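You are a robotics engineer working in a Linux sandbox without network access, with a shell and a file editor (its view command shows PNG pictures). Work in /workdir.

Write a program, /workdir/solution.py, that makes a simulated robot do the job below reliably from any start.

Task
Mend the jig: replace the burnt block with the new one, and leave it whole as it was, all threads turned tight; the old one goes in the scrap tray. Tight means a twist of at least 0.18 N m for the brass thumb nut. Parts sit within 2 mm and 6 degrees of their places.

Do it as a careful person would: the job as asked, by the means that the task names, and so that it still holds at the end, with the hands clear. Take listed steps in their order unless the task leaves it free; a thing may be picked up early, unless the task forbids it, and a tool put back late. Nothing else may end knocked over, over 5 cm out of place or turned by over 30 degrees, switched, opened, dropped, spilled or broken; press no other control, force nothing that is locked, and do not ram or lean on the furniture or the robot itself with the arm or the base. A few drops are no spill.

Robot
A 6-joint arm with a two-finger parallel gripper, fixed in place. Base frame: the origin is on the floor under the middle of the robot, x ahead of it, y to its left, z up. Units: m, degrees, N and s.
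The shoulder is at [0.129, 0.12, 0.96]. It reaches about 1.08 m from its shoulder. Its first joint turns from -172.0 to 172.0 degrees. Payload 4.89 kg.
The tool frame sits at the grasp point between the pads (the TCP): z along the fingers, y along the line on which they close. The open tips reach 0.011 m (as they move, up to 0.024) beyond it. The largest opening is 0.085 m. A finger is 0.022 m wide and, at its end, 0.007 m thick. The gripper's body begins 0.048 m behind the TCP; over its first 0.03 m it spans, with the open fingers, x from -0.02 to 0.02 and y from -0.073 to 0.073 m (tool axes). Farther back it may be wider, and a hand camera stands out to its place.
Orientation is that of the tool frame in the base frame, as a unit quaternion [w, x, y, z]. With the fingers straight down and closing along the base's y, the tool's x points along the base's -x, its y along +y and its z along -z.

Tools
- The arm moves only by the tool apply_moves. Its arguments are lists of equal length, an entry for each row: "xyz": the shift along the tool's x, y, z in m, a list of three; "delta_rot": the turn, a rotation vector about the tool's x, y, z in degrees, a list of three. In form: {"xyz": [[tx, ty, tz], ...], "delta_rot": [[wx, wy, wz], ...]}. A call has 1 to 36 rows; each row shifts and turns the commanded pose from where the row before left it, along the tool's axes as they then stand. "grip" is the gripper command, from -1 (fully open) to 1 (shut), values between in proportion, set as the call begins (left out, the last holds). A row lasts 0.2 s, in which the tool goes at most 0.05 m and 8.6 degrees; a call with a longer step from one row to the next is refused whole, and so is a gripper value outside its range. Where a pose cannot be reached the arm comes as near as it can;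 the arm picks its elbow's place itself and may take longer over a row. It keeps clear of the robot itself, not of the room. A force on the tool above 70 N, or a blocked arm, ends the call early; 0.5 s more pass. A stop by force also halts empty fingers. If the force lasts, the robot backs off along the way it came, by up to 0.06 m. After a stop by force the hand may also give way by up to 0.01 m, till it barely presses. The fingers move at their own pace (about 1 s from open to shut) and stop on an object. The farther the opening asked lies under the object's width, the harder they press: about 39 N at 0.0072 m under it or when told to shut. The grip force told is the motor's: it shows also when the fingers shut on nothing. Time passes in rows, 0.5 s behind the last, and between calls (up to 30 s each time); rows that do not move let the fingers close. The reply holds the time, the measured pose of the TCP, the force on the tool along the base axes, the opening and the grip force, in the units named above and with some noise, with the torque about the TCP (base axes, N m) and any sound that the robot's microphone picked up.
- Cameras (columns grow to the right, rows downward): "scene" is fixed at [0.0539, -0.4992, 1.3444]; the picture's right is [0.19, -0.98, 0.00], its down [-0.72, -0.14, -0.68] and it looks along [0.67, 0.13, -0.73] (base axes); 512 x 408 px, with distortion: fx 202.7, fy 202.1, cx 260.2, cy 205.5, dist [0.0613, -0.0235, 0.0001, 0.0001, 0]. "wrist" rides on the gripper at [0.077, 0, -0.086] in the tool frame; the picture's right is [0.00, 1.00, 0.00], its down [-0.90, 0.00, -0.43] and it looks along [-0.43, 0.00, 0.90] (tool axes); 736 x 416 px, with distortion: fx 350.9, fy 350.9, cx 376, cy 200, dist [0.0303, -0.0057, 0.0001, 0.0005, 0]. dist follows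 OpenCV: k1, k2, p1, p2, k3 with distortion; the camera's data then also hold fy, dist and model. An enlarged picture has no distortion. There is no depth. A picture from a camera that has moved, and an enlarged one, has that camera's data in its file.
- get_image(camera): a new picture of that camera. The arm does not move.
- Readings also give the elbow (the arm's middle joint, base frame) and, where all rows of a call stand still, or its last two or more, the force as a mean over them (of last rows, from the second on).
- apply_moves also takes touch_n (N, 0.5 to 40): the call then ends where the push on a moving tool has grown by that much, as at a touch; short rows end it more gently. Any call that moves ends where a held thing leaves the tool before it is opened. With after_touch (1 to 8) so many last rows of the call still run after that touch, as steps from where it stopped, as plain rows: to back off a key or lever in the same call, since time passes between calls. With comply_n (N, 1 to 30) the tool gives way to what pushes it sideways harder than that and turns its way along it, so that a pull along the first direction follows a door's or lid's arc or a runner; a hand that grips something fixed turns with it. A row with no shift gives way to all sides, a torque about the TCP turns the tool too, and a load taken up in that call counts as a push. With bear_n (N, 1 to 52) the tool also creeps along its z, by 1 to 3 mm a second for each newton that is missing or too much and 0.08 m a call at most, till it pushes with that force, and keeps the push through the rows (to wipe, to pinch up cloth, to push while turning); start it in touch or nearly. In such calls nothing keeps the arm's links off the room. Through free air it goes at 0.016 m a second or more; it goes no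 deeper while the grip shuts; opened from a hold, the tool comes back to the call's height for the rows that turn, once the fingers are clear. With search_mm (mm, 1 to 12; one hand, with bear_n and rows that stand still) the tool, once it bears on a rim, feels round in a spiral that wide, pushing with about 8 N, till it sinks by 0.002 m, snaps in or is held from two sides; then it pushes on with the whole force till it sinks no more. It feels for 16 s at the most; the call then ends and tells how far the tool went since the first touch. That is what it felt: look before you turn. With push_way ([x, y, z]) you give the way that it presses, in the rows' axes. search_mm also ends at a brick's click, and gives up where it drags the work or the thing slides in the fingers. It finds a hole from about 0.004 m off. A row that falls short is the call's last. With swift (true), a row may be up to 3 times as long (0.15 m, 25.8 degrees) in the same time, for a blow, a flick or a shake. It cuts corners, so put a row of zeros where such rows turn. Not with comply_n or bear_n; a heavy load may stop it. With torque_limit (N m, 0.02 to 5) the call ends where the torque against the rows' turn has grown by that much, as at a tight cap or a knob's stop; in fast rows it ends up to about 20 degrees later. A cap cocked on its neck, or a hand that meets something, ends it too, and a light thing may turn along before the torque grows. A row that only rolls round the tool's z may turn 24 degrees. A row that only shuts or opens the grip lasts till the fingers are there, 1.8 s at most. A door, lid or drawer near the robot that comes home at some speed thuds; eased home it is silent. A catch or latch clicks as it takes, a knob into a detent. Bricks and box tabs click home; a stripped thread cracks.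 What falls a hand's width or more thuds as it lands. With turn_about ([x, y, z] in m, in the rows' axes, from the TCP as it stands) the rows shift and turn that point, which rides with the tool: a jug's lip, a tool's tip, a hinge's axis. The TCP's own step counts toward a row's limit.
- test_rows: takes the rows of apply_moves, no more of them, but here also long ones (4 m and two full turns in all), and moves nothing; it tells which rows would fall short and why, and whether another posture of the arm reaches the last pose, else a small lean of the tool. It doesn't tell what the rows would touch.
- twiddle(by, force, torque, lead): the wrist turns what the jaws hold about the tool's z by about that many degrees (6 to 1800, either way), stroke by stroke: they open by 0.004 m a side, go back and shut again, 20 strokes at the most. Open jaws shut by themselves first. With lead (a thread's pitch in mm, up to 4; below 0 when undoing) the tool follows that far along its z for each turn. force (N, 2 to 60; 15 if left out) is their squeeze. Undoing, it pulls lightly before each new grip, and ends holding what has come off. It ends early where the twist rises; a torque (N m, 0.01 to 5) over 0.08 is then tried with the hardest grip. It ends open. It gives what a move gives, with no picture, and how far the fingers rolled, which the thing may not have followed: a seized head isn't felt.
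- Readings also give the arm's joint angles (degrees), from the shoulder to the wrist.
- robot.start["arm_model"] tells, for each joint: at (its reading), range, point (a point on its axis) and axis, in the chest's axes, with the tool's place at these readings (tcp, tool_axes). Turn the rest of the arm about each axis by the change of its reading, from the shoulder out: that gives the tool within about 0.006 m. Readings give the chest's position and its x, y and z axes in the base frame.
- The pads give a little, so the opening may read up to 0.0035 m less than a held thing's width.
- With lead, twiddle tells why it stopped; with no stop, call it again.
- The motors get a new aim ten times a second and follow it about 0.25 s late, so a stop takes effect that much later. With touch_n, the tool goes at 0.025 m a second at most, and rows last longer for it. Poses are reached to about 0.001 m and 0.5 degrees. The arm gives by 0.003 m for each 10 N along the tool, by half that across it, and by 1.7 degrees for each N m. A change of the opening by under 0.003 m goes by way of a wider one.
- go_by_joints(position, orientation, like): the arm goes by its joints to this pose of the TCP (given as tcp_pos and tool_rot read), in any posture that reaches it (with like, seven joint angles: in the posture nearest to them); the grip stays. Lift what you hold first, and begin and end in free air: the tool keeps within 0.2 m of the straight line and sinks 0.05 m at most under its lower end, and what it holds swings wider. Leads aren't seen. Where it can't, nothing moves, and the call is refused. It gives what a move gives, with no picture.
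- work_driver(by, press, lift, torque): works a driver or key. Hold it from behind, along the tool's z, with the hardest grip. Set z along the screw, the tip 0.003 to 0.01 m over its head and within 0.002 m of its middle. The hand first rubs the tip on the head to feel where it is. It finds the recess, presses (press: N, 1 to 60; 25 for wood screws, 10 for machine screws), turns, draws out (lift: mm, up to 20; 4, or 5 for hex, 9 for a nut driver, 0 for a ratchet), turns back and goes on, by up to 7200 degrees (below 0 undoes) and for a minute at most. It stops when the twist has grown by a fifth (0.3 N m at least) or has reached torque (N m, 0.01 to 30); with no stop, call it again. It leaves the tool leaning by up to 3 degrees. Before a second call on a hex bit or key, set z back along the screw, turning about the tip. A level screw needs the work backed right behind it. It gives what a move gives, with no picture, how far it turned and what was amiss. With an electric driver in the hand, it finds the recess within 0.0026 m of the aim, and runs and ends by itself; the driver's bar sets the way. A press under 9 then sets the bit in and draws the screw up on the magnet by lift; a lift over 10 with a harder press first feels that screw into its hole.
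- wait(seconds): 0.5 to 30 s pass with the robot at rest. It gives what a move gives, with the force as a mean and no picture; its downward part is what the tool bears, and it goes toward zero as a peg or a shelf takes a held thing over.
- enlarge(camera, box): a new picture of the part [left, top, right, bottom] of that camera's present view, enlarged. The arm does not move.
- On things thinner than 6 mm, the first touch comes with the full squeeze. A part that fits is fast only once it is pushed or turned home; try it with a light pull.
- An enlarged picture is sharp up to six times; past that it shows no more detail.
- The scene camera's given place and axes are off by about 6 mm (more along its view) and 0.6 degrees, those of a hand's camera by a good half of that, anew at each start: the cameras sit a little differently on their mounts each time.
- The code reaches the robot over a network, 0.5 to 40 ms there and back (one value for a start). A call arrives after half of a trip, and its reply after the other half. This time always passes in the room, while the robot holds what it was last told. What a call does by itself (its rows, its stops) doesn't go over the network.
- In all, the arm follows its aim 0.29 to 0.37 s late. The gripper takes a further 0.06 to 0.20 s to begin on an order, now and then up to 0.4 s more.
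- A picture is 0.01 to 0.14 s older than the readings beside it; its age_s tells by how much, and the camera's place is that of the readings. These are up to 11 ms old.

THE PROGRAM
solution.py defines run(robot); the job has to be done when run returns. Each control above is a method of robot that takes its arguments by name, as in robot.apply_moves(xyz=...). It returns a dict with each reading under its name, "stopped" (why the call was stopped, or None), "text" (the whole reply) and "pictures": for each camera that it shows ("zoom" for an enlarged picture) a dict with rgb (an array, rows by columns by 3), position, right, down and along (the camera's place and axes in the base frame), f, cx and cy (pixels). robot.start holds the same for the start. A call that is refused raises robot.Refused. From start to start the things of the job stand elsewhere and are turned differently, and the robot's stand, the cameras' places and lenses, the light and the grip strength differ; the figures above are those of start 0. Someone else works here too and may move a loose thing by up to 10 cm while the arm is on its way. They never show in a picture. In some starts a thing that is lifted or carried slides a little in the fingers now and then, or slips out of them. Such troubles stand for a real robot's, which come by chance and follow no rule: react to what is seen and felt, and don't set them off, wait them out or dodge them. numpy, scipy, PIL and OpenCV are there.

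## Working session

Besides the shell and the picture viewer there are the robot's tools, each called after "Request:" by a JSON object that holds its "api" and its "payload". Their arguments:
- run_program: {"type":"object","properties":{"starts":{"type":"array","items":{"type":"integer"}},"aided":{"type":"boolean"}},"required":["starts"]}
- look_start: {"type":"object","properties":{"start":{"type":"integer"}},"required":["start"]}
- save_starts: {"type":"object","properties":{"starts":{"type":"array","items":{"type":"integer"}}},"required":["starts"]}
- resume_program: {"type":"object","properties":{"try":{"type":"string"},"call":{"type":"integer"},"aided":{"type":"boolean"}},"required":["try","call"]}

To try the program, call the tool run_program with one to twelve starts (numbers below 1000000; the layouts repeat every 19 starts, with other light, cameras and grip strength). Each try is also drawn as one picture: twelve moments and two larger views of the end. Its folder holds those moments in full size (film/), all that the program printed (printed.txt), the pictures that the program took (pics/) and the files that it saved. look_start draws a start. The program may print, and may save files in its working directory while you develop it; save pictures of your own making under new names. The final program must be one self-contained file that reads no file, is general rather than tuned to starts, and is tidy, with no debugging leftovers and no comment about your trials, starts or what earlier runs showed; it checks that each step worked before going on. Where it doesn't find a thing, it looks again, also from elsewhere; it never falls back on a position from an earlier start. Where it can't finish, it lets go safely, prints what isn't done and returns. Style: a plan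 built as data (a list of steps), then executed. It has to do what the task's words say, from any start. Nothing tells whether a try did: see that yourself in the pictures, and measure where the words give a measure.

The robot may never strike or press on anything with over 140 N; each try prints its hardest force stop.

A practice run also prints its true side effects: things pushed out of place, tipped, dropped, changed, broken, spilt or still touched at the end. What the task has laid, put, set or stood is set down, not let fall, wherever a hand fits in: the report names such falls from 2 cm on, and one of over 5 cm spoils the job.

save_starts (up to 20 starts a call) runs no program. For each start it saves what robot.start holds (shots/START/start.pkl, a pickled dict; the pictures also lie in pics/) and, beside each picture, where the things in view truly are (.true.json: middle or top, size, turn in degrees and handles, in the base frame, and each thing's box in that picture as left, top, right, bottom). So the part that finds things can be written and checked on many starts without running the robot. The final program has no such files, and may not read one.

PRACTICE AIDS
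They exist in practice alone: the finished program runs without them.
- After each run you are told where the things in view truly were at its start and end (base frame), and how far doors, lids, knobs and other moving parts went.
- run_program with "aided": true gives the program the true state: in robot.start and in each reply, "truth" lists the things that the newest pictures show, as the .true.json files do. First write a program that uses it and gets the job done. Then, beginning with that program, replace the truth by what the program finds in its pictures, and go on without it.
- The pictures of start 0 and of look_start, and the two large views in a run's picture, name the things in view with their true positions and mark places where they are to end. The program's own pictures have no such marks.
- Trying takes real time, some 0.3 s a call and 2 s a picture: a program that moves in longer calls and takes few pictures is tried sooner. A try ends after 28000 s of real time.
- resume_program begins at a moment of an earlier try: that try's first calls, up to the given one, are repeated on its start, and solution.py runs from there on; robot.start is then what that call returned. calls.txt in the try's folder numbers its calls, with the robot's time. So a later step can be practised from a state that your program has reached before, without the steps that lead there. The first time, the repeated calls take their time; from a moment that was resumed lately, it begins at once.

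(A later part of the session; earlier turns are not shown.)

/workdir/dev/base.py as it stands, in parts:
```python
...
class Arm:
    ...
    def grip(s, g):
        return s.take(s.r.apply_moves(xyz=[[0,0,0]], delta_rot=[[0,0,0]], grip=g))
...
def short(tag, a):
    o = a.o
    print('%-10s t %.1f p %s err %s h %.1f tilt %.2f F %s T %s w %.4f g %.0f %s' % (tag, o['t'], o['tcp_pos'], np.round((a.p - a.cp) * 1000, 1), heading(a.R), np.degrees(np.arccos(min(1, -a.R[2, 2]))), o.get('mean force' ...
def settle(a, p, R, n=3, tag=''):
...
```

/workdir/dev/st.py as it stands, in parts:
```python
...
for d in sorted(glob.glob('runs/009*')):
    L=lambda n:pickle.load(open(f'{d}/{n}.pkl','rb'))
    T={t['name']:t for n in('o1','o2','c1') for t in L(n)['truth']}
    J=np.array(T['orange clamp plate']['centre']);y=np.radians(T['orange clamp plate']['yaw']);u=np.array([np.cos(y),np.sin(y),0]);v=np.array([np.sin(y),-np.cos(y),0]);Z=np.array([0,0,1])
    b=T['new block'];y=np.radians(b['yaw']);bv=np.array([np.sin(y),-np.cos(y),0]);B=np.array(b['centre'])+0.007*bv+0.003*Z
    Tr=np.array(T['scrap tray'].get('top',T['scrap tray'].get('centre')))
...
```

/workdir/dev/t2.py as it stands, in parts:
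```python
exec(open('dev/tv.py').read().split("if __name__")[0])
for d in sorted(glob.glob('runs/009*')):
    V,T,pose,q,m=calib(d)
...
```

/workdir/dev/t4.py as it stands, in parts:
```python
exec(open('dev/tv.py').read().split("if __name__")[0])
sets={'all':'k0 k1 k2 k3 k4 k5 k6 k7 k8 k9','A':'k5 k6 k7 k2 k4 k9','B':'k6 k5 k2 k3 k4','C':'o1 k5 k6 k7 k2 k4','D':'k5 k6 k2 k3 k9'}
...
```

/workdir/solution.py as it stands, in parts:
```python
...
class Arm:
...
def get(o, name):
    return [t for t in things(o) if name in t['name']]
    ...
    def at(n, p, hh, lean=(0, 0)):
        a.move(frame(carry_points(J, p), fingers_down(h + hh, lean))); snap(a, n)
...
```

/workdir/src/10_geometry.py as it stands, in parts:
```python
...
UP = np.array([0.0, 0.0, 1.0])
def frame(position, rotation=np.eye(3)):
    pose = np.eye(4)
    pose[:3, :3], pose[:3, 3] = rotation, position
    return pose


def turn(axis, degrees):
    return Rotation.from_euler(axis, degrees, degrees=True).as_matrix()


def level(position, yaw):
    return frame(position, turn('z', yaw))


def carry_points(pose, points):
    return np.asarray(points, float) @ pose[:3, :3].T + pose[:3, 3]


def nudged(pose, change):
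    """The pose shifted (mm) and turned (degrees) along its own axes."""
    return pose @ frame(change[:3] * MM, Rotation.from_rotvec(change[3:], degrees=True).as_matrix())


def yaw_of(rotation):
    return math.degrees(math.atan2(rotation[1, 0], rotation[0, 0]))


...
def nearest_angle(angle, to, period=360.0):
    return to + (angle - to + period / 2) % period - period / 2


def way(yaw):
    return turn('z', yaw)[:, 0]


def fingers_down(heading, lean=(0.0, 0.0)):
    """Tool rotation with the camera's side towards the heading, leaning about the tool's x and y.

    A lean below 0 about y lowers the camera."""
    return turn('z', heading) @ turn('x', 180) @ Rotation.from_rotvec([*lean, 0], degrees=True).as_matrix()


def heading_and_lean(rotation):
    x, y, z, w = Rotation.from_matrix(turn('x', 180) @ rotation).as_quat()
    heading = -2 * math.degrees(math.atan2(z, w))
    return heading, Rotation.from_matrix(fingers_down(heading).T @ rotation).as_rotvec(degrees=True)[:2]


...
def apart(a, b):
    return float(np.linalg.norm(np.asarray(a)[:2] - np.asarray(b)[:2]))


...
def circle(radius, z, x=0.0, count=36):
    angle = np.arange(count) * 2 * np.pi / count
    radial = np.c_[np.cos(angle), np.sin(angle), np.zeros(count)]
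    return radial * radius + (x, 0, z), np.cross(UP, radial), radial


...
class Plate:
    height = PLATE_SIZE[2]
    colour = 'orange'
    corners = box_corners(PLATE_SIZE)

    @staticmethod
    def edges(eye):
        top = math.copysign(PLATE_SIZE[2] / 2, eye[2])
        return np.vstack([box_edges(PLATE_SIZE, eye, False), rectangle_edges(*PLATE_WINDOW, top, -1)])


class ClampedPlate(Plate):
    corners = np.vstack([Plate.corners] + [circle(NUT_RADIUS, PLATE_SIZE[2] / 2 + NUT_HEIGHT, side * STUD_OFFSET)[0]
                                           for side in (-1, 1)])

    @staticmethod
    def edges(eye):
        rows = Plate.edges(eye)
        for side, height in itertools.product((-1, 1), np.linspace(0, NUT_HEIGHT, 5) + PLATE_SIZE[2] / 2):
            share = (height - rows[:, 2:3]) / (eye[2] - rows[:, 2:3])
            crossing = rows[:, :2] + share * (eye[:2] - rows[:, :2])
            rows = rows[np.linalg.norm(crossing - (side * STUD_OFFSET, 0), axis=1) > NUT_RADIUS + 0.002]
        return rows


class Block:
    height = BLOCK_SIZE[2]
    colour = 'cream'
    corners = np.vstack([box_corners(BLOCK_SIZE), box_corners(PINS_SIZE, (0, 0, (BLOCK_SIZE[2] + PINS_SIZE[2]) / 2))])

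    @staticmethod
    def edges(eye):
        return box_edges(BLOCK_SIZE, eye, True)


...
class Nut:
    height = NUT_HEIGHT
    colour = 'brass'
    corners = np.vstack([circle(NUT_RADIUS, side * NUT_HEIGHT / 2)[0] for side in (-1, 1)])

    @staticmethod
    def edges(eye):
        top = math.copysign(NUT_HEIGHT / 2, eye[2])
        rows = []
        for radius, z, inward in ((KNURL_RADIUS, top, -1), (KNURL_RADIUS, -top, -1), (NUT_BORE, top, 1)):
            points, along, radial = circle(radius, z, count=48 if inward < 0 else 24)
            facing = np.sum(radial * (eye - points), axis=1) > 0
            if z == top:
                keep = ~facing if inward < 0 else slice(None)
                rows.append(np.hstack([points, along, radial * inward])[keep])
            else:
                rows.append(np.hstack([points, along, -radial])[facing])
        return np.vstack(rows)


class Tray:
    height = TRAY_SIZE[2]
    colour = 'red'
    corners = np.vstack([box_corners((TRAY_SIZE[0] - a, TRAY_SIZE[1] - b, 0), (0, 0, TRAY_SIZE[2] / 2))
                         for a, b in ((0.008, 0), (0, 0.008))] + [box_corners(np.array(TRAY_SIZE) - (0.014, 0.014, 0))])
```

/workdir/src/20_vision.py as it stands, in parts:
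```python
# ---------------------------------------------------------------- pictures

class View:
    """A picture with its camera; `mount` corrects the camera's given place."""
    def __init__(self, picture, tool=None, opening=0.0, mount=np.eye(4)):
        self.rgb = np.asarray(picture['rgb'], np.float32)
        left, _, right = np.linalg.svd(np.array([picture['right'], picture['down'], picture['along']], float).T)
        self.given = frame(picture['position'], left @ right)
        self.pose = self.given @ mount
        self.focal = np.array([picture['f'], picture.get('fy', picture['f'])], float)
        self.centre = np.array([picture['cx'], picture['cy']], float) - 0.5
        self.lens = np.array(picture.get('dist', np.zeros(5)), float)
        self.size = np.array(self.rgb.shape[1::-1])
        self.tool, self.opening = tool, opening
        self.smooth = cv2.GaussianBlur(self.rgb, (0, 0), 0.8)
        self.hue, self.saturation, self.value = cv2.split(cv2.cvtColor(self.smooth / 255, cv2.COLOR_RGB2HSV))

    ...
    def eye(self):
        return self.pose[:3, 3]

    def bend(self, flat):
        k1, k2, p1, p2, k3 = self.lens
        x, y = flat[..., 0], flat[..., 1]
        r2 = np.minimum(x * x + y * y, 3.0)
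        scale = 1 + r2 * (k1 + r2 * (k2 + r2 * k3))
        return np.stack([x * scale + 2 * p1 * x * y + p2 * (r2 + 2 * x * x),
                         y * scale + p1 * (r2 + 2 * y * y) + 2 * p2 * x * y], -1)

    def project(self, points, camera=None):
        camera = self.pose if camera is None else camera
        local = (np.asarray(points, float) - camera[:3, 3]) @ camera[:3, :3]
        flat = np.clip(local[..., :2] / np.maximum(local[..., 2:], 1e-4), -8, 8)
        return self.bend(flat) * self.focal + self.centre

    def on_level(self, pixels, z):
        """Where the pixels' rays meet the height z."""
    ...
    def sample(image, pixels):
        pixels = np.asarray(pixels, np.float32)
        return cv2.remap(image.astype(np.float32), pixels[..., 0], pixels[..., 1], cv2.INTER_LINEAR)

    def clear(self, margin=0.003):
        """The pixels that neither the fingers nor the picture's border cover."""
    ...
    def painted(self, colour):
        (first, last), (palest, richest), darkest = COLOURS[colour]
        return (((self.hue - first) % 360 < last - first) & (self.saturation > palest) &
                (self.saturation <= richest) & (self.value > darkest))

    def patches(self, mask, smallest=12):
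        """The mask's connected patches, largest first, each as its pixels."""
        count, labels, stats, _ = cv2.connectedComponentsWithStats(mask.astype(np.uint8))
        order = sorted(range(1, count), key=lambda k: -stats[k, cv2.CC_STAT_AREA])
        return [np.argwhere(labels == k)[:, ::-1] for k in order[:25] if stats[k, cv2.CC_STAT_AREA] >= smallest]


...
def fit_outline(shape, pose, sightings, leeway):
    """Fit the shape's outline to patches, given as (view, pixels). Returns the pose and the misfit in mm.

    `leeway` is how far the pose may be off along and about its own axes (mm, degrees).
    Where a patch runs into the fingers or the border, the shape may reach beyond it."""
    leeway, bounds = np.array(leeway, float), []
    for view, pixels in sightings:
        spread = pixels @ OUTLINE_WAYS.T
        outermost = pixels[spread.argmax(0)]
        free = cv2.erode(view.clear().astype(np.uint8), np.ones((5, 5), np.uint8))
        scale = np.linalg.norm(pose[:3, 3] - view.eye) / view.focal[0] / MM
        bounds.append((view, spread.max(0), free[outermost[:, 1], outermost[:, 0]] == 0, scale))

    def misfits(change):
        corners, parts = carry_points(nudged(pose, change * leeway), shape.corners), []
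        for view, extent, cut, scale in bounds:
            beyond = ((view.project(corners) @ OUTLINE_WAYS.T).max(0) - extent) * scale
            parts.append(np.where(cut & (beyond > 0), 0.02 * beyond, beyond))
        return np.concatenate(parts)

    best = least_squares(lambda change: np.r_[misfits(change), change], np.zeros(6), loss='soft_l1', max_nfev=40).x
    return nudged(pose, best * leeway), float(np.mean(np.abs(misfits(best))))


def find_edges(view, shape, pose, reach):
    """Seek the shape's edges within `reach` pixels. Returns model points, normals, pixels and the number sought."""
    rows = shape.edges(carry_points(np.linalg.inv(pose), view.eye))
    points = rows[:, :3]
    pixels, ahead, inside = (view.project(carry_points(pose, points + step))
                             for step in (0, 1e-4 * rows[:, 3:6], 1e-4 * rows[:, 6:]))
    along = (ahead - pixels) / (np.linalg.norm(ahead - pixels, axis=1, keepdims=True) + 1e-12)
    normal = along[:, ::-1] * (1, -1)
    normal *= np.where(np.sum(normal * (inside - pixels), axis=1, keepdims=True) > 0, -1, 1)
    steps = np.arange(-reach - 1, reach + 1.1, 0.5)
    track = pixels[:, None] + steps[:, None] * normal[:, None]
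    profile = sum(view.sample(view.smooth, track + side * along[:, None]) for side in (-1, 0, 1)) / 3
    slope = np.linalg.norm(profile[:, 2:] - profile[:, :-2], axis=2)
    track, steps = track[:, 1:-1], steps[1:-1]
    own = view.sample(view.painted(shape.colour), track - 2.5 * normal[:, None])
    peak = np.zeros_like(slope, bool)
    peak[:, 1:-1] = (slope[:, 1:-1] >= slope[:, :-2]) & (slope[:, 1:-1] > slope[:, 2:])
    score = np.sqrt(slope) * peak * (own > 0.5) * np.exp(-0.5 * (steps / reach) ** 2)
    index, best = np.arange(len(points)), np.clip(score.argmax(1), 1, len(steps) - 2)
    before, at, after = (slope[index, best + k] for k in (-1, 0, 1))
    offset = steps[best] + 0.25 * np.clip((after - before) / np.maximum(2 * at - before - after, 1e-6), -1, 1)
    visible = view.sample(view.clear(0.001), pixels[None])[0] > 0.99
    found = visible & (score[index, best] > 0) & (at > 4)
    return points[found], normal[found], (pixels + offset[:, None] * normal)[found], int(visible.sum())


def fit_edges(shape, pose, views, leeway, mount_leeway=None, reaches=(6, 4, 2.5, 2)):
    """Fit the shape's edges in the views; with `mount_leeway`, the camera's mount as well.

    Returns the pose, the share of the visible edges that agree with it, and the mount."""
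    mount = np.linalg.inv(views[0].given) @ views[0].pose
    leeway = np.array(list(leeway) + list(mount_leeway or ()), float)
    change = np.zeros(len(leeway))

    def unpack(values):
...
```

```bash
cd /workdir; cat > src/00_head.py <<'E'
"""Mend the test jig: swap its burnt contact block for the new one and clamp it again.

The hand's camera measures the jig, its own mount and every part. The steps are listed in PLAN at the end;
each one checks its result, and is begun again from what is then seen if it meets with trouble.
Lengths are in metres and angles in degrees. Poses are 4 x 4 matrices in the base frame.
"""
import itertools
import math

import cv2
import numpy as np
from scipy.optimize import least_squares
from scipy.spatial.transform import Rotation

MM = 0.001

# The things' sizes.
PLATE_SIZE = (0.136, 0.052, 0.010)
PLATE_WINDOW = (0.030, 0.012)
BLOCK_SIZE = (0.040, 0.024, 0.018)
PINS_SIZE = (0.024, 0.003, 0.0115)
TRAY_SIZE, TRAY_FLOOR = (0.130, 0.110, 0.030), 0.004
BASE_SIZE = (0.160, 0.100, 0.024)
NUT_RADIUS, KNURL_RADIUS, NUT_BORE, NUT_HEIGHT = 0.014, 0.0137, 0.0043, 0.015
STUD_OFFSET, STUD_TOP, THREAD_PITCH = 0.048, 0.016, 0.00125  # the stud's top is taken from the plate's middle
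PLATE_LEVEL = BASE_SIZE[2] + BLOCK_SIZE[2] + PLATE_SIZE[2] / 2  # the clamped plate's middle over the bench
USUAL_BENCH_HEIGHT = 0.75  # a first guess, until the jig is measured

# The robot.
FULL_OPENING = 0.085
TIP_OPENINGS = (0.028, 0.036, 0.052, 0.060, 0.085)
TIP_REACHES = (0.0237, 0.0232, 0.0203, 0.0188, 0.0109)
MOST_ROWS = 36

# Colours: hue range, saturation range, least brightness.
COLOURS = {
    'orange': ((12, 38), (0.45, 1.0), 0.12),
    'warm': ((12, 75), (0.45, 1.0), 0.12),
    'cream': ((28, 110), (0.16, 1.0), 0.12),
    'brass': ((26, 135), (0.55, 1.0), 0.05),
    'brown': ((5, 50), (0.2, 1.0), 0.05),
    'red': ((-20, 11), (0.4, 1.0), 0.12),
    'turquoise': ((150, 200), (0.3, 1.0), 0.12),
}


E
python3 - <<'E'
s=open('src/10_geometry.py').read()
s=s.replace('''def carry_points(''','''def raised(pose, height):
    return frame(UP * height) @ pose


def at_height(pose, z):
    return raised(pose, z - pose[2, 3])


def carry_points(''',1)
s=s.replace('''    return float(np.linalg.norm(np.asarray(a)[:2] - np.asarray(b)[:2]))''','''    """The level distance between two poses."""
    return float(np.linalg.norm(a[:2, 3] - b[:2, 3]))


def turned_apart(a, b):
    return math.degrees(Rotation.from_matrix(a[:3, :3].T @ b[:3, :3]).magnitude())''')
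s=s.replace('''    height = PLATE_SIZE[2]
    colour = 'orange'
''','''    size, colour = PLATE_SIZE, 'orange'
    grip_height = 0.017
''')
s=s.replace('''    height = BLOCK_SIZE[2]
    colour = 'cream'
''','''    size, colour = BLOCK_SIZE, 'cream'
    grip_height = 0.024
''')
s=s.replace('''    height = NUT_HEIGHT
    colour = 'brass'
''','''    size, colour = (2 * NUT_RADIUS, 2 * NUT_RADIUS, NUT_HEIGHT), 'brass'
    grip_height = 0.018
''')
s=s.replace('''    height = TRAY_SIZE[2]
    colour = 'red'
''','''    size, colour = TRAY_SIZE, 'red'
''')
s=s.replace('''class ClampedPlate(Plate):
''','''class ClampedPlate(Plate):
''')
open('src/10_geometry.py','w').write(s)

s=open('src/20_vision.py').read()
s=s.replace('''def find_edges(view, shape, pose, reach):
    """Seek the shape's edges within `reach` pixels. Returns model points, normals, pixels and the number sought."""
''','''def find_edges(view, shape, pose, reach):
    """Seek the shape's edges within `reach` mm. Returns model points, normals, pixels and the number sought."""
    grain = view.grain(pose)
    reach, inset = max(2.0, reach / grain), max(2.5, 0.7 / grain)
''')
s=s.replace("track - 2.5 * normal[:, None]","track - inset * normal[:, None]")
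s=s.replace("scale = np.linalg.norm(pose[:3, 3] - view.eye) / view.focal[0] / MM\n        bounds.append((view, spread.max(0), free[outermost[:, 1], outermost[:, 0]] == 0, scale))",
"bounds.append((view, spread.max(0), free[outermost[:, 1], outermost[:, 0]] == 0, view.grain(pose)))")
s=s.replace('''    def bend(self, flat):''','''    def grain(self, pose):
        """Millimetres to a pixel at the pose."""
        return float(np.linalg.norm(pose[:3, 3] - self.eye) / self.focal[0] / MM)

    def bend(self, flat):''')
a=s.index('def fit_edges')
s=s[:a]+'''def fit_edges(shape, pose, views, leeway, mount_leeway=None, reaches=(3, 2, 1, 0.7)):
    """Fit the shape's edges in the views; with `mount_leeway`, the camera's mount as well.

    Returns the pose, the share of the visible edges that agree with it, and the mount."""
    mount = np.linalg.inv(views[0].given) @ views[0].pose
    leeway = np.array(list(leeway) + list(mount_leeway or ()), float)
    units = [max(1.0, 0.25 / view.grain(pose)) for view in views]
    change = np.zeros(len(leeway))

    def unpack(values):
        values = values * leeway
        return nudged(pose, values[:6]), nudged(mount, values[6:]) if mount_leeway else mount

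    def misfits(values):
        trial, trial_mount = unpack(values)
        return np.concatenate([
            np.sum((view.project(carry_points(trial, points), view.given @ trial_mount) - pixels) * normal, 1) / unit
            for view, unit, (points, normal, pixels, _) in zip(views, units, edges)])

    for reach in reaches:
        fitted, fitted_mount = unpack(change)
        for view in views:
            view.pose = view.given @ fitted_mount
        edges = [find_edges(view, shape, fitted, reach) for view in views]
        for _ in range(3):
            weight = 0.6 / np.hypot(1, misfits(change) / (0.7 * reach))
            change = least_squares(lambda values: np.r_[misfits(values) * weight, values], change, max_nfev=4).x
    fitted, fitted_mount = unpack(change)
    return fitted, float(np.sum(np.abs(misfits(change)) < 1.2) / max(20, sum(e[3] for e in edges))), fitted_mount


def level_outline(view, pixels, z):
    """The patch laid on the height z: its level pose, with x along its longer side, its length and its width."""
    middle, (length, width), yaw = cv2.minAreaRect(view.on_level(pixels, z)[:, :2].astype(np.float32))
    return level((*middle, z), yaw + 90 * (width > length)), max(length, width), min(length, width)


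def rough_jig(view, bench):
    """The warm patch that best matches the clamped plate, with the bench all round it; or None."""
    best, best_score = None, 0.0
    for pixels in view.patches(view.painted('warm') & view.clear()):
        pose, length, width = level_outline(view, pixels, bench + PLATE_LEVEL)
        ring = view.project(carry_points(pose, circle(0.11, -PLATE_LEVEL)[0]))
        surround = view.sample(view.painted('turquoise'), ring[None]).mean()
        score = surround - 0.3 - abs(math.log(length / 0.14 + 1e-9)) - 0.5 * abs(math.log(width / 0.057 + 1e-9))
        if score > best_score and np.linalg.norm(pose[:2, 3]) < 1.3:
            best, best_score = (pose, pixels), score
    return best


'''
open('src/20_vision.py','w').write(s)
E
cat > src/30_arm.py <<'E'
# ---------------------------------------------------------------- the arm

class Trouble(Exception):
    """A step did not go as it should."""


class Arm:
    """Sends poses to the robot as rows, and keeps track of the pose that it has asked for (`aim`)."""

    def __init__(self, robot):
        self.robot = robot
        self.read(robot.start)
        self.aim = self.pose.copy()
        first_joint = np.array(robot.start['arm_model']['point'][0]) @ np.array(robot.start['chest axes'])
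        self.foot = first_joint + robot.start['chest position']
        self.camera_place = carry_points(np.linalg.inv(self.pose), robot.start['pictures']['wrist']['position'])
        self.mount = np.eye(4)

    def read(self, reply):
        self.reply = reply
        self.pose = frame(reply['tcp_pos'], Rotation.from_quat(np.roll(reply['tool_rot'], -1)).as_matrix())
        self.opening = reply['width']
        self.force = np.array(reply.get('mean force', reply['contact_force']))
        self.twist = reply['wrist_torque'][2]

    def neutral(self, position):
        """The heading at which the wrist is in the middle of its range."""
        return math.degrees(math.atan2(self.foot[1] - position[1], self.foot[0] - position[0]))

    def easiest(self, yaw, position, period=180.0):
        return nearest_angle(yaw, self.neutral(position), period)

    def follow(self, waypoints, opening=None, **options):
        """One row for each waypoint. Returns whether a touch or a torque that was asked for ended the move."""
        if opening is not None:
            options['grip'] = float(np.clip(1 - 2 * opening / FULL_OPENING, -1, 1))
        for first in range(0, len(waypoints), MOST_ROWS):
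            shifts, turns = [], []
            for waypoint in waypoints[first:first + MOST_ROWS]:
                step = np.linalg.inv(self.aim) @ waypoint
                shifts.append(np.round(step[:3, 3], 4).tolist())
                turns.append(np.round(Rotation.from_matrix(step[:3, :3]).as_rotvec(degrees=True), 1).tolist())
                self.aim = nudged(self.aim, np.r_[np.array(shifts[-1]) / MM, turns[-1]])
            self.read(self.robot.apply_moves(xyz=shifts, delta_rot=turns, **options))
            stop = self.reply['stopped']
            if stop:
                upright = "on the row's line" in stop and apart(self.aim, self.pose) < 0.002
                self.aim = at_height(self.aim, self.pose[2, 3]) if upright else self.pose.copy()
                if 'asked' not in stop:
                    raise Trouble(stop)
                return True
        return False

    def line(self, target, step):
        """Waypoints straight to the target; the heading changes by way of the wrist's middle."""
        ends = []
        for pose in (self.aim, target):
            heading, lean = heading_and_lean(pose[:3, :3])
            ends.append(np.r_[pose[:3, 3], self.easiest(heading, pose[:3, 3], 360.0), lean])
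        ends[1][3] += nearest_angle(self.neutral(ends[1]), self.neutral(ends[0])) - self.neutral(ends[1])
        change = ends[1] - ends[0]
        count = math.ceil(max(np.linalg.norm(change[:3]) / step, np.linalg.norm(change[3:]) / 8.0, 1))
        return [frame(at[:3], fingers_down(at[3], at[4:])) for at in np.linspace(*ends, count + 1)[1:]]

    def move(self, target, opening=None, step=0.04):
        self.follow(self.line(target, step), opening)

    def feel(self, target, force, step=0.002):
        """Go straight to the target. Returns whether something was touched on the way."""
        return self.follow(self.line(target, step), touch_n=force)

    def roll(self, degrees, rise=0.0, opening=None, rate=23.5, **options):
        """Turn about the fingers' axis, anticlockwise from above; a new opening is taken up first."""
        count = math.ceil(abs(degrees) / rate)
        shares = [0.0] * (0 if opening is None else 3) + list(np.arange(1, count + 1) / count)
        waypoints = [nudged(self.aim, share * np.array([0, 0, -rise / MM, 0, 0, -degrees])) for share in shares]
        return self.follow(waypoints, opening, **options)

    def set_opening(self, opening):
        self.follow([self.aim], opening)

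    def rest(self):
        """Let the arm settle; in free air, take the chance to bring `aim` in line with where it stands."""
        self.read(self.robot.wait(seconds=0.5))
        offset = self.pose[:3, 3] - self.aim[:3, 3]
        if np.linalg.norm(offset) > 0.005 or turned_apart(self.pose, self.aim) > 3:
            self.aim = self.pose.copy()
        elif np.linalg.norm(self.force) < 1.5:
            self.aim = frame(0.25 * offset) @ self.aim

    def view_of(self, picture):
        return View({**picture, 'position': carry_points(self.pose, self.camera_place)},
                    self.pose, self.opening, self.mount)

    def look(self):
        self.rest()
        return self.view_of(self.robot.get_image(camera='wrist')['pictures']['wrist'])

    def look_closer(self, view, points):
        """The part of the present view that holds the points, enlarged."""
        pixels = view.project(points)
        corners = np.clip([pixels.min(0) - 14, pixels.max(0) + 14], 0, view.size)
        return self.view_of(self.robot.enlarge(camera='wrist', box=corners.astype(int).ravel().tolist())['pictures']['zoom'])


E
cat > src/40_job.py <<'E'
# ---------------------------------------------------------------- the job

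# Poses of the hand as (along the jig, towards its front, over the plate, heading from the front, lean about y).
OVERVIEWS = ((0.13, 0.08, 0.24, 0, 0), (0.20, -0.06, 0.20, 0, 0))
MEASURING = ((0.01, -0.06, 0.08, 90, 0), (0.01, 0.06, 0.08, 90, 0), (0, 0, 0.05, 0, -28), (0, 0, 0.05, 0, 20),
             (0, -0.02, 0.06, 0, 0), (0, 0, 0.05, 180, 0))
TRAVEL_HEIGHT = 0.07  # of the TCP over the clamped plate
STROKE = 240.0
STROKE_RISE = THREAD_PITCH * STROKE / 360


class Part:
    def __init__(self, name, shape, home, seated):
        self.name, self.shape = name, shape
        self.home = home  # its pose in the whole jig
        self.pose = home  # where it was last seen or put
        self.seated = seated
        self.grip = None  # its pose in the tool's frame while it is held


class Job:
    def __init__(self, robot):
        self.robot, self.arm = robot, Arm(robot)
        self.jig = None  # the clamped plate's pose, with x towards the robot's end
        self.bench = USUAL_BENCH_HEIGHT
        self.overviews, self.parts, self.held = [], {}, None

    # ---- getting about

    def go(self, target, opening=None):
        """Rise to the travel height, cross to the target and sink to it."""
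        floor = self.bench + PLATE_LEVEL + TRAVEL_HEIGHT
        if apart(self.arm.aim, target) > 0.006 or turned_apart(self.arm.aim, target) > 10:
            if self.arm.aim[2, 3] < floor - 0.002:
                self.arm.move(at_height(self.arm.aim, floor))
            if target[2, 3] < floor - 0.002:
                self.arm.move(at_height(target, floor), opening)
        self.arm.move(target, opening)

    def stand(self, along, forward, over, heading, lean):
        yaw = yaw_of(self.jig)
        side = math.copysign(1, nearest_angle(self.arm.neutral(self.jig[:3, 3]) - yaw, 0))
        return frame(carry_points(self.jig, (along, side * forward, over)),
                     fingers_down(yaw + side * (90 - heading), (0, lean)))

    # ---- the jig and the bench

    def wide_views(self):
        yield View(self.robot.start['pictures']['scene'])
        for bearing in (0, -30, -60, -90, 30, 60, 90):
            self.arm.move(frame(self.arm.foot * (1, 1, 0) + 0.55 * way(bearing) + UP * (self.bench + 0.35),
                                fingers_down(bearing + 180)), FULL_OPENING)
            yield self.arm.look()
            yield View(self.robot.get_image(camera='scene')['pictures']['scene'])

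    def adopt(self, pose):
        self.jig = level(pose[:3, 3], self.arm.easiest(yaw_of(pose), pose[:3, 3]))
        self.bench = pose[2, 3] - PLATE_LEVEL

    def find_jig(self):
        for view in self.wide_views():
            found, self.overviews, sightings = rough_jig(view, self.bench), [], []
            while found and len(sightings) < len(OVERVIEWS):
                self.adopt(found[0])
                self.go(self.stand(*OVERVIEWS[len(sightings)]), FULL_OPENING)
                self.overviews.append(self.arm.look())
                found = rough_jig(self.overviews[-1], self.bench)
                sightings.append(found and (self.overviews[-1], found[1]))
            if found:
                self.adopt(fit_outline(ClampedPlate, self.jig, sightings, (30, 30, 30, 0.1, 0.1, 10))[0])
                return
        raise Trouble('the jig is not to be seen')

    def measure_jig(self):
        """Fit the plate and the camera's mount together in views from several sides."""
        views = []
        for stand in MEASURING:
            self.arm.move(self.stand(*stand))
            views.append(self.arm.look())
        pose, share, mount = fit_edges(ClampedPlate, self.jig, views, (20, 20, 20, 0.05, 0.05, 10),
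                                       (5, 5, 5, 0.6, 0.6, 0.6), reaches=(9, 6, 4, 2, 1.2, 0.8, 0.8))
        if share < 0.7:
            raise Trouble('the plate is not seen clearly enough')
        self.adopt(pose)
        self.arm.mount = mount
        for view in self.overviews:
            view.pose = view.given @ mount
        pocket = raised(self.jig, -(PLATE_SIZE[2] + BLOCK_SIZE[2]) / 2)
        near, far = (self.jig @ frame((side * STUD_OFFSET, 0, (PLATE_SIZE[2] + NUT_HEIGHT) / 2)) for side in (1, -1))
        self.parts = {part.name: part for part in (
            Part('near nut', Nut, near, True), Part('far nut', Nut, far, True), Part('plate', Plate, self.jig, True),
            Part('burnt block', BurntBlock, pocket, True), Part('new block', Block, pocket, False),
            Part('tray', Tray, self.jig, False))}

    def find(self, name):
        part = self.parts[name]
        if not any(self.recognise(part, view) for view in self.overviews):
            self.search(part)

    def free_spot(self, part):
        """A level pose on the bare bench, handy to the jig, with room for the part and the fingers."""
        cell = 0.004
        grid = np.stack(np.meshgrid(np.arange(-0.15, 0.5, cell), np.arange(-0.35, 0.35, cell), [-PLATE_LEVEL]), -1)[:, :, 0]
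        points = carry_points(self.jig, grid)
        bare = np.zeros(grid.shape[:2], bool)
        for view in self.overviews:
            bare |= view.sample(view.bare_bench(self.jig), view.project(points)) > 0.9
        bare = cv2.morphologyEx(bare.astype(np.uint8), cv2.MORPH_CLOSE, np.ones((3, 3), np.uint8))
        for other in self.parts.values():
            if other is not part:
                local = carry_points(np.linalg.inv(other.pose), points)
                bare[np.all(np.abs(local[..., :2]) < np.array(other.shape.size[:2]) / 2 + 0.015, -1)] = 0
        room = cv2.distanceTransform(np.pad(bare, 1), cv2.DIST_L2, 5)[1:-1, 1:-1] * cell
        run = 1 + 2 * round((part.shape.size[0] - part.shape.size[1]) / 2 / cell)
        room = cv2.erode(room, np.ones((1, run), np.uint8)) - part.shape.size[1] / 2
        reach = np.linalg.norm(points[..., :2] - self.arm.foot[:2], axis=-1) - apart(self.jig, frame(self.arm.foot))
        cost = np.linalg.norm(grid[..., :2], axis=-1) - 3 * np.minimum(room, 0.05)
        cost[(room < 0.025) | (grid[..., 0] < 0) | (reach > 0)] = np.inf
        if not np.isfinite(cost.min()):
            raise Trouble('there is no free place on the bench')
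        place = points.reshape(-1, 3)[cost.argmin()]
        return level(place + UP * part.shape.size[2] / 2, yaw_of(self.jig))

    # ---- finding loose things

    def recognise(self, part, view):
        """Seek the part in the view, and note its pose if it is there."""
        shape, found = part.shape, []
        z = self.bench + shape.size[2] / 2
        for pixels in view.patches(view.painted(shape.colour) & view.clear(), 60):
            guess, length, _ = level_outline(view, pixels, z)
            if not 0.6 < length / shape.size[0] < 1.9:
                continue
            tries = [fit_outline(shape, guess @ level((0, 0, 0), yaw), [(view, pixels)], (20, 20, 0.5, 0.1, 0.1, 45))
                     for yaw in (0, 90)]
            pose, misfit = min(tries, key=lambda fit: fit[1])
            share = 1.0
            if hasattr(shape, 'edges') and misfit < 3:
                pose, share, _ = fit_edges(shape, pose, [view], (3, 3, 0.3, 0.1, 0.1, 5))
            if misfit < (3 if shape is Tray else 2) and share > 0.6:
                found.append(pose)
        others = [other.pose for other in self.parts.values() if other is not part and other.shape is shape]
        found = [pose for pose in found if all(apart(pose, other) > 0.015 for other in others)]
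        if found:
            pose = min(found, key=lambda pose: apart(pose, part.pose))
            part.pose = level(pose[:3, 3], nearest_angle(yaw_of(pose), yaw_of(part.pose), 180))
        return bool(found)

    def search(self, part):
        for stand in OVERVIEWS + ((0.10, 0, 0.2, 90, 0), (0.30, 0.05, 0.2, 45, 0), (0.15, 0, 0.2, 180, 0)):
            self.go(self.stand(*stand), None if self.held else FULL_OPENING)
            if self.recognise(part, self.arm.look()):
                return
        raise Trouble(f'the {part.name} is not to be seen')

    # ---- handling

    def grasp_of(self, part, pose):
        position = pose[:3, 3] + UP * part.shape.grip_height
        return frame(position, fingers_down(self.arm.easiest(yaw_of(pose), position)))

    def reach_for(self, part):
        """Bring the open fingers down round the part, looking on the way in case it has been moved."""
        opening = part.shape.size[1] + 0.016
        if not part.seated:
            floor = self.bench + PLATE_LEVEL + TRAVEL_HEIGHT
            self.go(at_height(self.grasp_of(part, part.pose), floor), FULL_OPENING)
            if not self.recognise(part, self.arm.look()):
                self.search(part)
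        self.go(raised(self.grasp_of(part, part.pose), 0.035), opening + 0.012 * (not part.seated))
        if not part.seated:
            expected = part.pose
            if not self.recognise(part, self.arm.look()) or apart(part.pose, expected) > 0.008:
                raise Trouble(f'the {part.name} has been moved')
            self.arm.move(raised(self.grasp_of(part, part.pose), 0.028), opening)
        if self.arm.feel(self.grasp_of(part, part.pose), 6, 0.004):
            raise Trouble(f'the fingers met something on their way to the {part.name}')

    def has_hold(self, part):
        return -0.004 < self.arm.opening - part.shape.size[1] < 0.002 and self.arm.reply['grasp_force'] > 10

    def take(self, part):
        self.held, part.seated = part, False
        part.grip = np.linalg.inv(self.arm.aim) @ part.pose

    def check_hold(self, part):
        if not self.has_hold(part):
            raise Trouble(f'the {part.name} is not in the fingers')
        part.pose = self.arm.pose @ part.grip

    def lift(self, part):
        if self.arm.feel(raised(self.arm.aim, 0.028), 30, 0.004):
            raise Trouble(f'the {part.name} is stuck')
        self.check_hold(part)

    def pick_up(self, part):
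        if self.held is not part:
            self.reach_for(part)
            self.arm.set_opening(0)
            self.take(part)
            self.check_hold(part)
            self.lift(part)

    def examine(self, part):
        """Measure how the part sits in the fingers, and so where it is."""
        view = self.arm.look()
        self.check_hold(part)
        if part.shape is not Plate:
            view = self.arm.look_closer(view, carry_points(part.pose, part.shape.corners))
        upright = self.arm.pose @ frame(part.grip[:3, 3], turn('x', 180))
        pose, share, _ = fit_edges(part.shape, upright, [view], (3, 0.4, 3, 0.3, 2, 0.3), reaches=(5, 3, 2, 1, 0.6))
        if share > 0.5:
            pose = pose @ frame((0, 0, 0), turn('z', 180 * (turned_apart(pose, part.pose) > 90 and part.shape is not Nut)))
            part.pose, part.grip = pose, np.linalg.inv(self.arm.pose) @ pose
        return share > 0.5

    def carry(self, part, place, clearance):
        """Bring the part over its place. Returns the tool's pose that puts it there."""
        self.go(raised(place @ np.linalg.inv(part.grip), clearance))
        self.examine(part)
        return place @ np.linalg.inv(part.grip)

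    def let_go(self, part):
        self.arm.set_opening(part.shape.size[1] + 0.014)
        self.held = None
        self.arm.move(at_height(self.arm.aim, self.bench + PLATE_LEVEL + TRAVEL_HEIGHT))

    def set_down(self, part, place):
        place = level(place[:3, 3], self.comfortable(part, yaw_of(place), place))
        target = self.carry(part, place, 0.018)
        touched = self.arm.feel(raised(target, -0.005), 3)
        self.check_hold(part)
        if not touched or self.arm.pose[2, 3] - target[2, 3] > 0.008:
            raise Trouble(f'the place for the {part.name} is not level and clear')
        self.let_go(part)

    def comfortable(self, part, yaw, place):
        """The yaw, or its opposite, that leaves the wrist nearer to the middle of its range."""
        offset = yaw_of(part.pose) - heading_and_lean(self.arm.pose[:3, :3])[0]
        return self.arm.easiest(yaw - offset, place[:3, 3]) + offset

    # ---- the steps

    def undo(self, name):
        nut = self.parts[name]
        start = frame(nut.home[:3, 3] + UP * Nut.grip_height, fingers_down(self.arm.neutral(nut.home[:3, 3]) - STROKE / 2))
        self.go(raised(start, 0.03), 0.040)
        if self.arm.feel(start, 6, 0.004):
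            raise Trouble(f'the fingers met something on their way to the {name}')
        for stroke in range(1, 20):
            self.arm.roll(STROKE, STROKE_RISE, opening=0.018)
            if not self.has_hold(nut):
                raise Trouble(f'the {name} is not in the fingers')
            nut.pose = level(nut.home[:3, 3] + UP * stroke * STROKE_RISE, heading_and_lean(self.arm.aim[:3, :3])[0])
            turned = self.arm.aim
            if not self.arm.feel(raised(turned, 0.006), 4):
                nut.pose = raised(nut.pose, 0.006)
                self.take(nut)
                return
            self.arm.aim, back = self.arm.aim, turned[2, 3] - self.arm.aim[2, 3]
            self.arm.roll(-STROKE, back, opening=0.036)
        raise Trouble(f'the {name} does not come off')

    def lay_aside(self, name):
        part = self.parts[name]
        self.pick_up(part)
        self.set_down(part, self.free_spot(part))
        if not self.recognise(part, self.arm.look()):
            raise Trouble(f'the {name} is not where it was put')

    def scrap(self, name):
        part, tray = self.parts[name], self.parts['tray']
        self.pick_up(part)
        self.go(frame(tray.pose[:3, 3] + UP * 0.15, fingers_down(self.arm.easiest(yaw_of(tray.pose), tray.pose[:3, 3]))))
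        if not self.recognise(tray, self.arm.look()):
            self.search(tray)
        self.set_down(part, raised(tray.pose, TRAY_FLOOR + (BLOCK_SIZE[2] - TRAY_SIZE[2]) / 2))
        self.arm.look()


E
python3 - <<'E'
s=open('src/20_vision.py').read()
s=s.replace('''    def patches(self''','''    def bare_bench(self, jig):
        """The pixels that have the colour of the bench round the jig."""
        ring = self.project(carry_points(jig, circle(0.12, -PLATE_LEVEL, count=90)[0]))[None]
        coloured = self.painted('turquoise') & self.clear()
        hues = self.sample(self.hue, ring)[self.sample(coloured, ring) > 0.99]
        return coloured & (np.abs(self.hue - (np.median(hues) if len(hues) else np.inf)) < 9)

    def patches(self''')
open('src/20_vision.py','w').write(s)
E
cat > dev/hooks.py <<'E'

import pickle, sys, time
np.set_printoptions(precision=2, suppress=True, linewidth=200)
LOG = open('log.txt', 'w'); COUNT = [0]; TRUTH = [None]
def log(*a): print(*a, file=LOG, flush=True)
def mvec(m): return np.r_[m[:3,3]*1000,Rotation.from_matrix(m[:3,:3]).as_rotvec(degrees=True)]
def callers():
    f, names = sys._getframe(2), []
    while f and f.f_code.co_name != 'run':
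        if not f.f_code.co_name.startswith(('_', '<')): names.append(f.f_code.co_name)
        f = f.f_back
    return '.'.join(names[::-1][-3:])
class Spy:
    def __init__(s, r): s.r = r; s.start = r.start; s.Refused = r.Refused; s.n = 0
    def __getattr__(s, k):
        def call(**kw):
            o = getattr(s.r, k)(**kw); s.n += 1
            if 'truth' in o: TRUTH[0] = o['truth']['things'] if isinstance(o['truth'], dict) else o['truth']
            if 'tcp_pos' in o:
                R = Rotation.from_quat(np.roll(o['tool_rot'], -1)).as_matrix(); h, l = heading_and_lean(R)
                known = ('t:', 'tcp_pos', 'tool_rot', 'contact_force', 'mean force', 'wrist_torque', 'width', 'grasp_force', 'joint', 'elbow', 'chest', 'truth')
                log('%d t%.0f %s r%d p%s h%.1f l%s F%s T%s w%.1f g%.0f %s' % (s.n, o['t'], callers(), len(kw.get('xyz', [])), np.array(o['tcp_pos']) * 1e3, h, l.round(1), np.round(o.get('mean force', o['contact_force']), 1), np.array(o['wrist_torque']), o['width'] * 1e3, o['grasp_force'],
                    ' | '.join(x[:200].replace("the force on the tool changed by as much as was asked; the commanded pose now lies on the row's line, as far along as the tool got", 'TOUCH') for x in o['text'].split('\n') if x and not x.startswith(known))))
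            return o
        return call
def _view_of(self, picture, old=Arm.view_of):
    v = old(self, picture); COUNT[0] += 1; v.n = COUNT[0]
    d = dict(picture); d.update(position=v.given[:3, 3], fixed=True, tcp=self.pose[:3, 3], R=self.pose[:3, :3], width=self.opening, mount=self.mount, truth=TRUTH[0], tag=callers(), aim=self.aim)
    if JOB:
        j = JOB[0]; d.update(jig=j.jig, held=j.held and j.held.name, parts={k: (p.pose, p.grip, p.seated) for k, p in j.parts.items()})
    d['rgb'] = cv2.imencode('.png', d['rgb'])[1]
    pickle.dump(d, open('v%03d.pkl' % v.n, 'wb')); log('   view', v.n, callers())
    return v
Arm.view_of = _view_of
JOB = []
def _init(self, robot, old=Job.__init__):
    JOB.append(self); old(self, robot)
Job.__init__ = _init
def _fit_edges(shape, pose, views, *a, old=fit_edges, **k):
    r = old(shape, pose, views, *a, **k); log('   edges', shape.__name__, 'at', r[0][:3, 3] * 1e3, 'yaw %.1f' % yaw_of(r[0]), 'moved', mvec(np.linalg.inv(pose) @ r[0]), 'share %.2f' % r[1]); return r
fit_edges = _fit_edges
E
cat > dev/e9.py <<'E'
def run(robot):
    j = Job(Spy(robot))
    plan = [('find_jig',), ('measure_jig',), ('find', 'new block'), ('find', 'tray'), ('undo', 'near nut'), ('lay_aside', 'near nut'), ('undo', 'far nut'), ('lay_aside', 'far nut'),
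            ('lay_aside', 'plate'), ('scrap', 'burnt block')]
    for f, *a in plan:
        log('STEP', f, a)
        try: getattr(j, f)(*a)
        except Trouble as e:
            print('TROUBLE', f, a, e); j.arm.look(); j.arm.move(raised(j.arm.aim, 0.06), 0.085); j.arm.look(); return
    pickle.dump(dict(jig=j.jig, bench=j.bench, parts={k: (p.home, p.pose, p.seated) for k, p in j.parts.items()}, mount=j.arm.mount, aim=j.arm.aim, foot=j.arm.foot, cam=j.arm.camera_place), open('state.pkl', 'wb'))
E
cat src/[0-4]* dev/hooks.py dev/e9.py > solution.py
cat > dev/tv.py <<'E'
import pickle,glob,time,sys
exec(''.join(open(f).read() for f in sorted(glob.glob('src/[0-4]*'))))
np.set_printoptions(precision=2,suppress=True,linewidth=200)
def load(d,n,mount=None):
    p=pickle.load(open(f'{d}/{n}.pkl' if isinstance(n,str) else f'{d}/v{n:03d}.pkl','rb'))
    if p['rgb'].ndim<3: p['rgb']=cv2.imdecode(p['rgb'],1)
    if 'tcp' in p and 'fixed' not in p: p['position']=p['tcp']+p['R']@np.array([0.077,0,-0.086])
    v=View(p,frame(p['tcp'],p['R']) if 'tcp' in p else None,p.get('width',0),p.get('mount',np.eye(4)) if mount is None else mount); v.truth=p.get('truth'); v.d=p; return v
def draw(v,shape=None,pose=None,s=1):
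    im=v.rgb[:,:,::-1].astype(np.uint8).copy()
    im=cv2.resize(im,None,fx=s,fy=s,interpolation=cv2.INTER_CUBIC)
    if shape is not None:
        pts=shape.edges(carry_points(np.linalg.inv(pose),v.eye))[:,:3] if hasattr(shape,'edges') else shape.corners
        for q in v.project(carry_points(pose,pts)): cv2.circle(im,tuple(((q+.5)*s-.5).round().astype(int).tolist()),1,(255,0,0),-1)
    return im
def sheet(ims,cols,out='/tmp/m.png',scale=1):
    ims=[cv2.resize(i,None,fx=scale,fy=scale,interpolation=cv2.INTER_AREA) for i in ims]
    while len(ims)%cols: ims.append(ims[0]*0)
    cv2.imwrite(out,np.vstack([np.hstack(ims[i:i+cols]) for i in range(0,len(ims),cols)]))
def label(im,t): cv2.putText(im,str(t),(4,22),0,0.7,(255,0,255),2); return im
def mvec(m): return np.r_[m[:3,3]*1000,Rotation.from_matrix(m[:3,:3]).as_rotvec(degrees=True)]
def fakejob(jig,mount=np.eye(4)):
    j=Job.__new__(Job); j.arm=Arm.__new__(Arm); j.arm.foot=np.array([0.06,0,0.96]); j.arm.mount=mount; j.held=None; j.overviews=[]; j.parts={}; j.adopt(jig); return j
E
cat > dev/t6.py <<'E'
exec(open('dev/tv.py').read())
ims=[]
for d in sorted(glob.glob('runs/009*')):
    V=[load(d,n) for n in ('o1','o2')]; tr=load(d,'c1').truth
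    t=[t for t in tr if 'plate' in t['name']][0]; T=level(t['centre'],t['yaw'])
    r=[rough_jig(v,0.75) for v in V]
    j=fakejob(T); j.overviews=V; out=[]
    if all(r):
        p,mis=fit_outline(ClampedPlate,r[0][0],[(v,x[1]) for v,x in zip(V,r)],(30,30,30,.1,.1,10)); out.append(((p[:3,3]-T[:3,3])*1e3).round(0).tolist()+[round(nearest_angle(yaw_of(p)-yaw_of(T),0,180),1),round(mis,1)])
    else: out.append([bool(x) for x in r])
    for name,shape,key in (('new block',Block,'new'),('tray',Tray,'tray')):
        part=Part(name,shape,T,False); j.parts[name]=part
        for v in V+[load(d,'t1' if key=='tray' else 'b1')]:
            tt=[t for t in v.truth if key in t['name']]; ok=j.recognise(part,v)
            out.append((key, bool(tt), ok and tt and round(np.linalg.norm(part.pose[:2,3]-np.array(tt[0].get('centre',tt[0].get('top')))[:2])*1e3,1)))
    j.parts['plate']=Part('plate',Plate,T,True); im=draw(V[0])
    for name,shape in (('n1',Nut),('n2',Nut),('plate',Plate)):
        part=j.parts.setdefault(name,Part(name,shape,T,False)); part.pose=j.free_spot(part)
        cv2.polylines(im,[cv2.convexHull(V[0].project(carry_points(part.pose,shape.corners)).astype(np.int32))],True,(255,0,0),2)
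    ims.append(label(im,d[9:])); print(d[14:],str(out).replace('np.float64','').replace("'",''))
sheet(ims,3,scale=0.65)
E
python3 dev/t6.py
```

```text
0 [[3.0, -1.0, -6.0, -0.8, 0.7], (new, True, (2.0)), (new, True, False), (new, True, (0.4)), (tray, True, (0.6)), (tray, True, (0.4)), (tray, True, (0.8))]
1 [[-0.0, -3.0, -4.0, -0.8, 0.8], (new, True, (3.2)), (new, True, False), (new, True, (2.9)), (tray, True, (1.7)), (tray, True, (1.3)), (tray, True, (3.8))]
10 [[8.0, 4.0, -17.0, -0.9, 1.1], (new, True, False), (new, True, False), (new, True, (4.0)), (tray, True, False), (tray, True, (5.2)), (tray, True, (4.4))]
11 [[0.0, 2.0, -9.0, -0.4, 1.2], (new, True, (5.3)), (new, True, False), (new, True, (2.9)), (tray, True, (5.2)), (tray, True, (6.7)), (tray, True, (3.6))]
14 [[4.0, 0.0, -12.0, -0.4, 1.1], (new, True, False), (new, True, False), (new, True, (0.2)), (tray, True, (1.4)), (tray, True, False), (tray, True, (1.0))]
15 [[4.0, -2.0, -8.0, -0.6, 1.0], (new, True, False), (new, True, False), (new, True, (1.5)), (tray, True, (1.5)), (tray, True, False), (tray, True, (1.9))]
17 [[-0.0, -1.0, -5.0, -0.3, 1.0], (new, True, (2.9)), (new, True, False), (new, True, (3.2)), (tray, True, (3.6)), (tray, True, (2.4)), (tray, True, (3.6))]
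3 [[True, False], (new, True, False), (new, True, (7.1)), (new, True, (4.3)), (tray, True, (6.0)), (tray, True, (4.6)), (tray, True, (4.7))]
4 [[-0.0, -3.0, -6.0, -0.6, 1.0], (new, True, False), (new, True, (5.4)), (new, True, (3.6)), (tray, True, (5.6)), (tray, True, (4.0)), (tray, True, (3.8))]
6 [[3.0, 3.0, -6.0, -0.6, 1.2], (new, True, (2.8)), (new, True, (1.7)), (new, True, (1.9)), (tray, True, (3.8)), (tray, True, (3.2)), (tray, True, (1.5))]
7 [[-1.0, -1.0, -5.0, -0.3, 0.7], (new, True, False), (new, True, (4.0)), (new, True, (4.1)), (tray, True, (2.4)), (tray, True, (5.2)), (tray, True, (4.7))]
9 [[1.0, -5.0, -6.0, -0.9, 0.9], (new, True, False), (new, True, (4.3)), (new, True, (3.0)), (tray, True, (2.5)), (tray, True, (0.6)), (tray, True, (3.0))]
```

View /tmp/m.png

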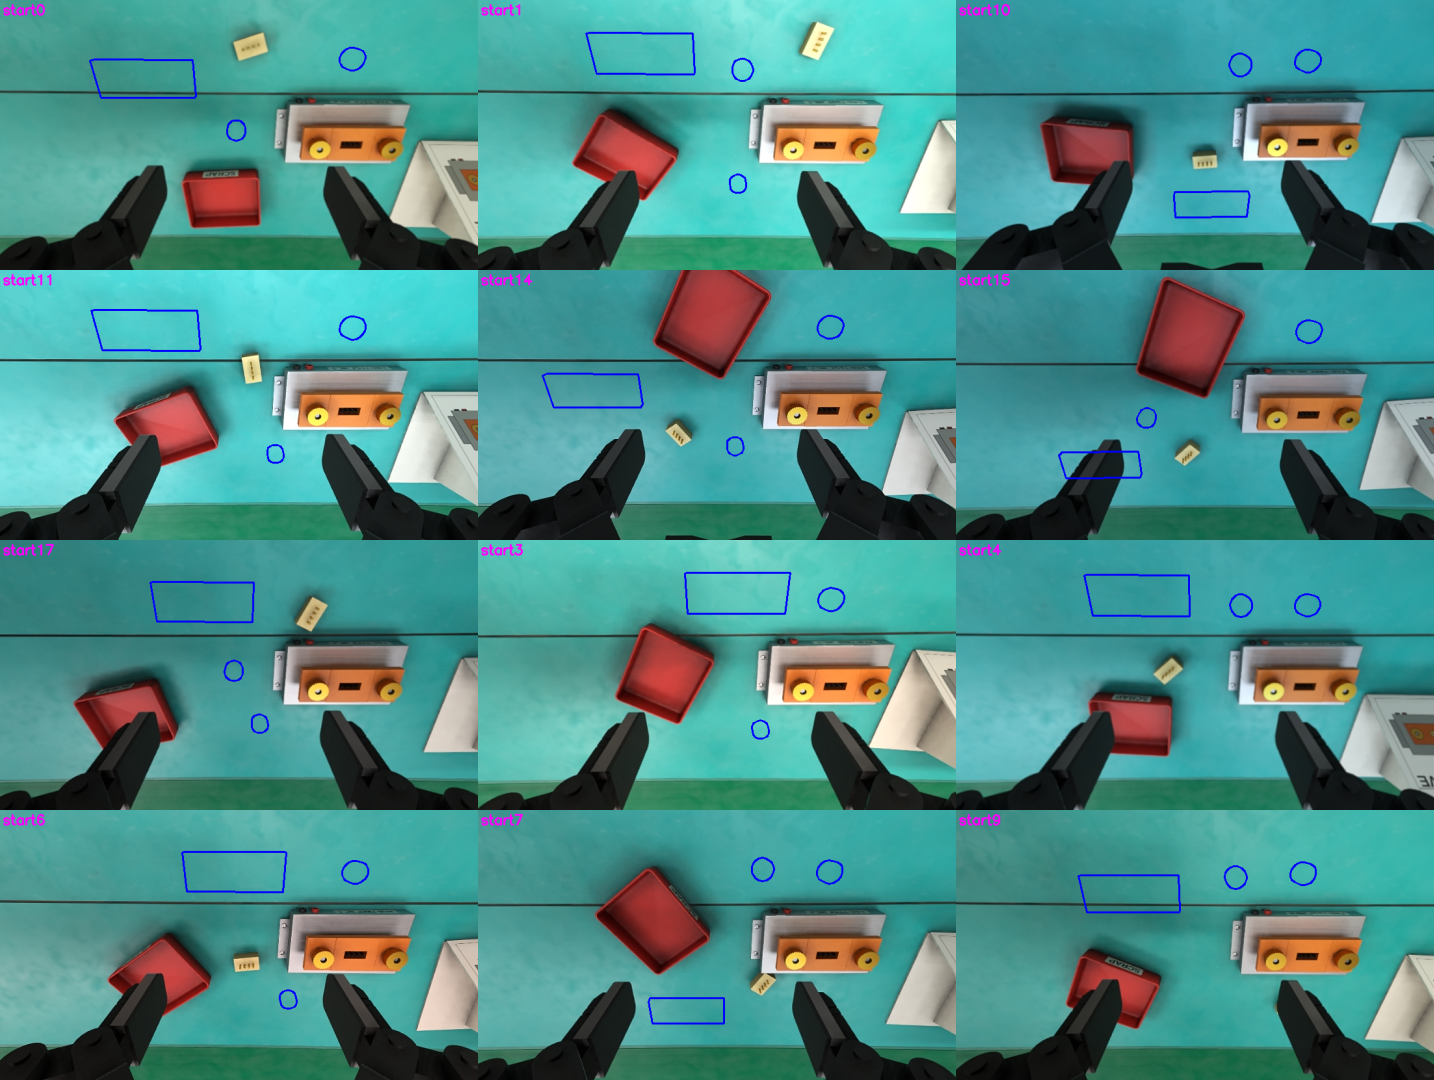

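```bash
cd /workdir; python3 - <<'E'
s=open('src/40_job.py').read()
a=s.index("    def find_jig(self):"); b=s.index("    def measure_jig")
s=s[:a]+'''    def find_jig(self):
        for view in self.wide_views():
            found = rough_jig(view, self.bench)
            if found is None:
                continue
            self.adopt(found[0])
            self.overviews, sightings = [], []
            for stand in OVERVIEWS:
                self.go(self.stand(*stand), FULL_OPENING)
                self.overviews.append(self.arm.look())
                found = rough_jig(self.overviews[-1], self.bench)
                if found:
                    sightings.append((self.overviews[-1], found[1]))
                    self.adopt(fit_outline(ClampedPlate, found[0], sightings, (30, 30, 30, 0.1, 0.1, 10))[0])
                elif not sightings:
                    break
            if sightings:
                return
        raise Trouble('the jig is not to be seen')

'''+s[b:]
s=s.replace("OVERVIEWS = ((0.13, 0.08, 0.24, 0, 0), (0.20, -0.06, 0.20, 0, 0))","OVERVIEWS = ((0.11, 0.05, 0.26, 0, 0), (0.25, 0.08, 0.20, 0, 0), (0.16, -0.08, 0.20, 0, 0))")
open('src/40_job.py','w').write(s)
E
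cat src/[0-4]* dev/hooks.py dev/e9.py > solution.py
```

```text
(no output)
```

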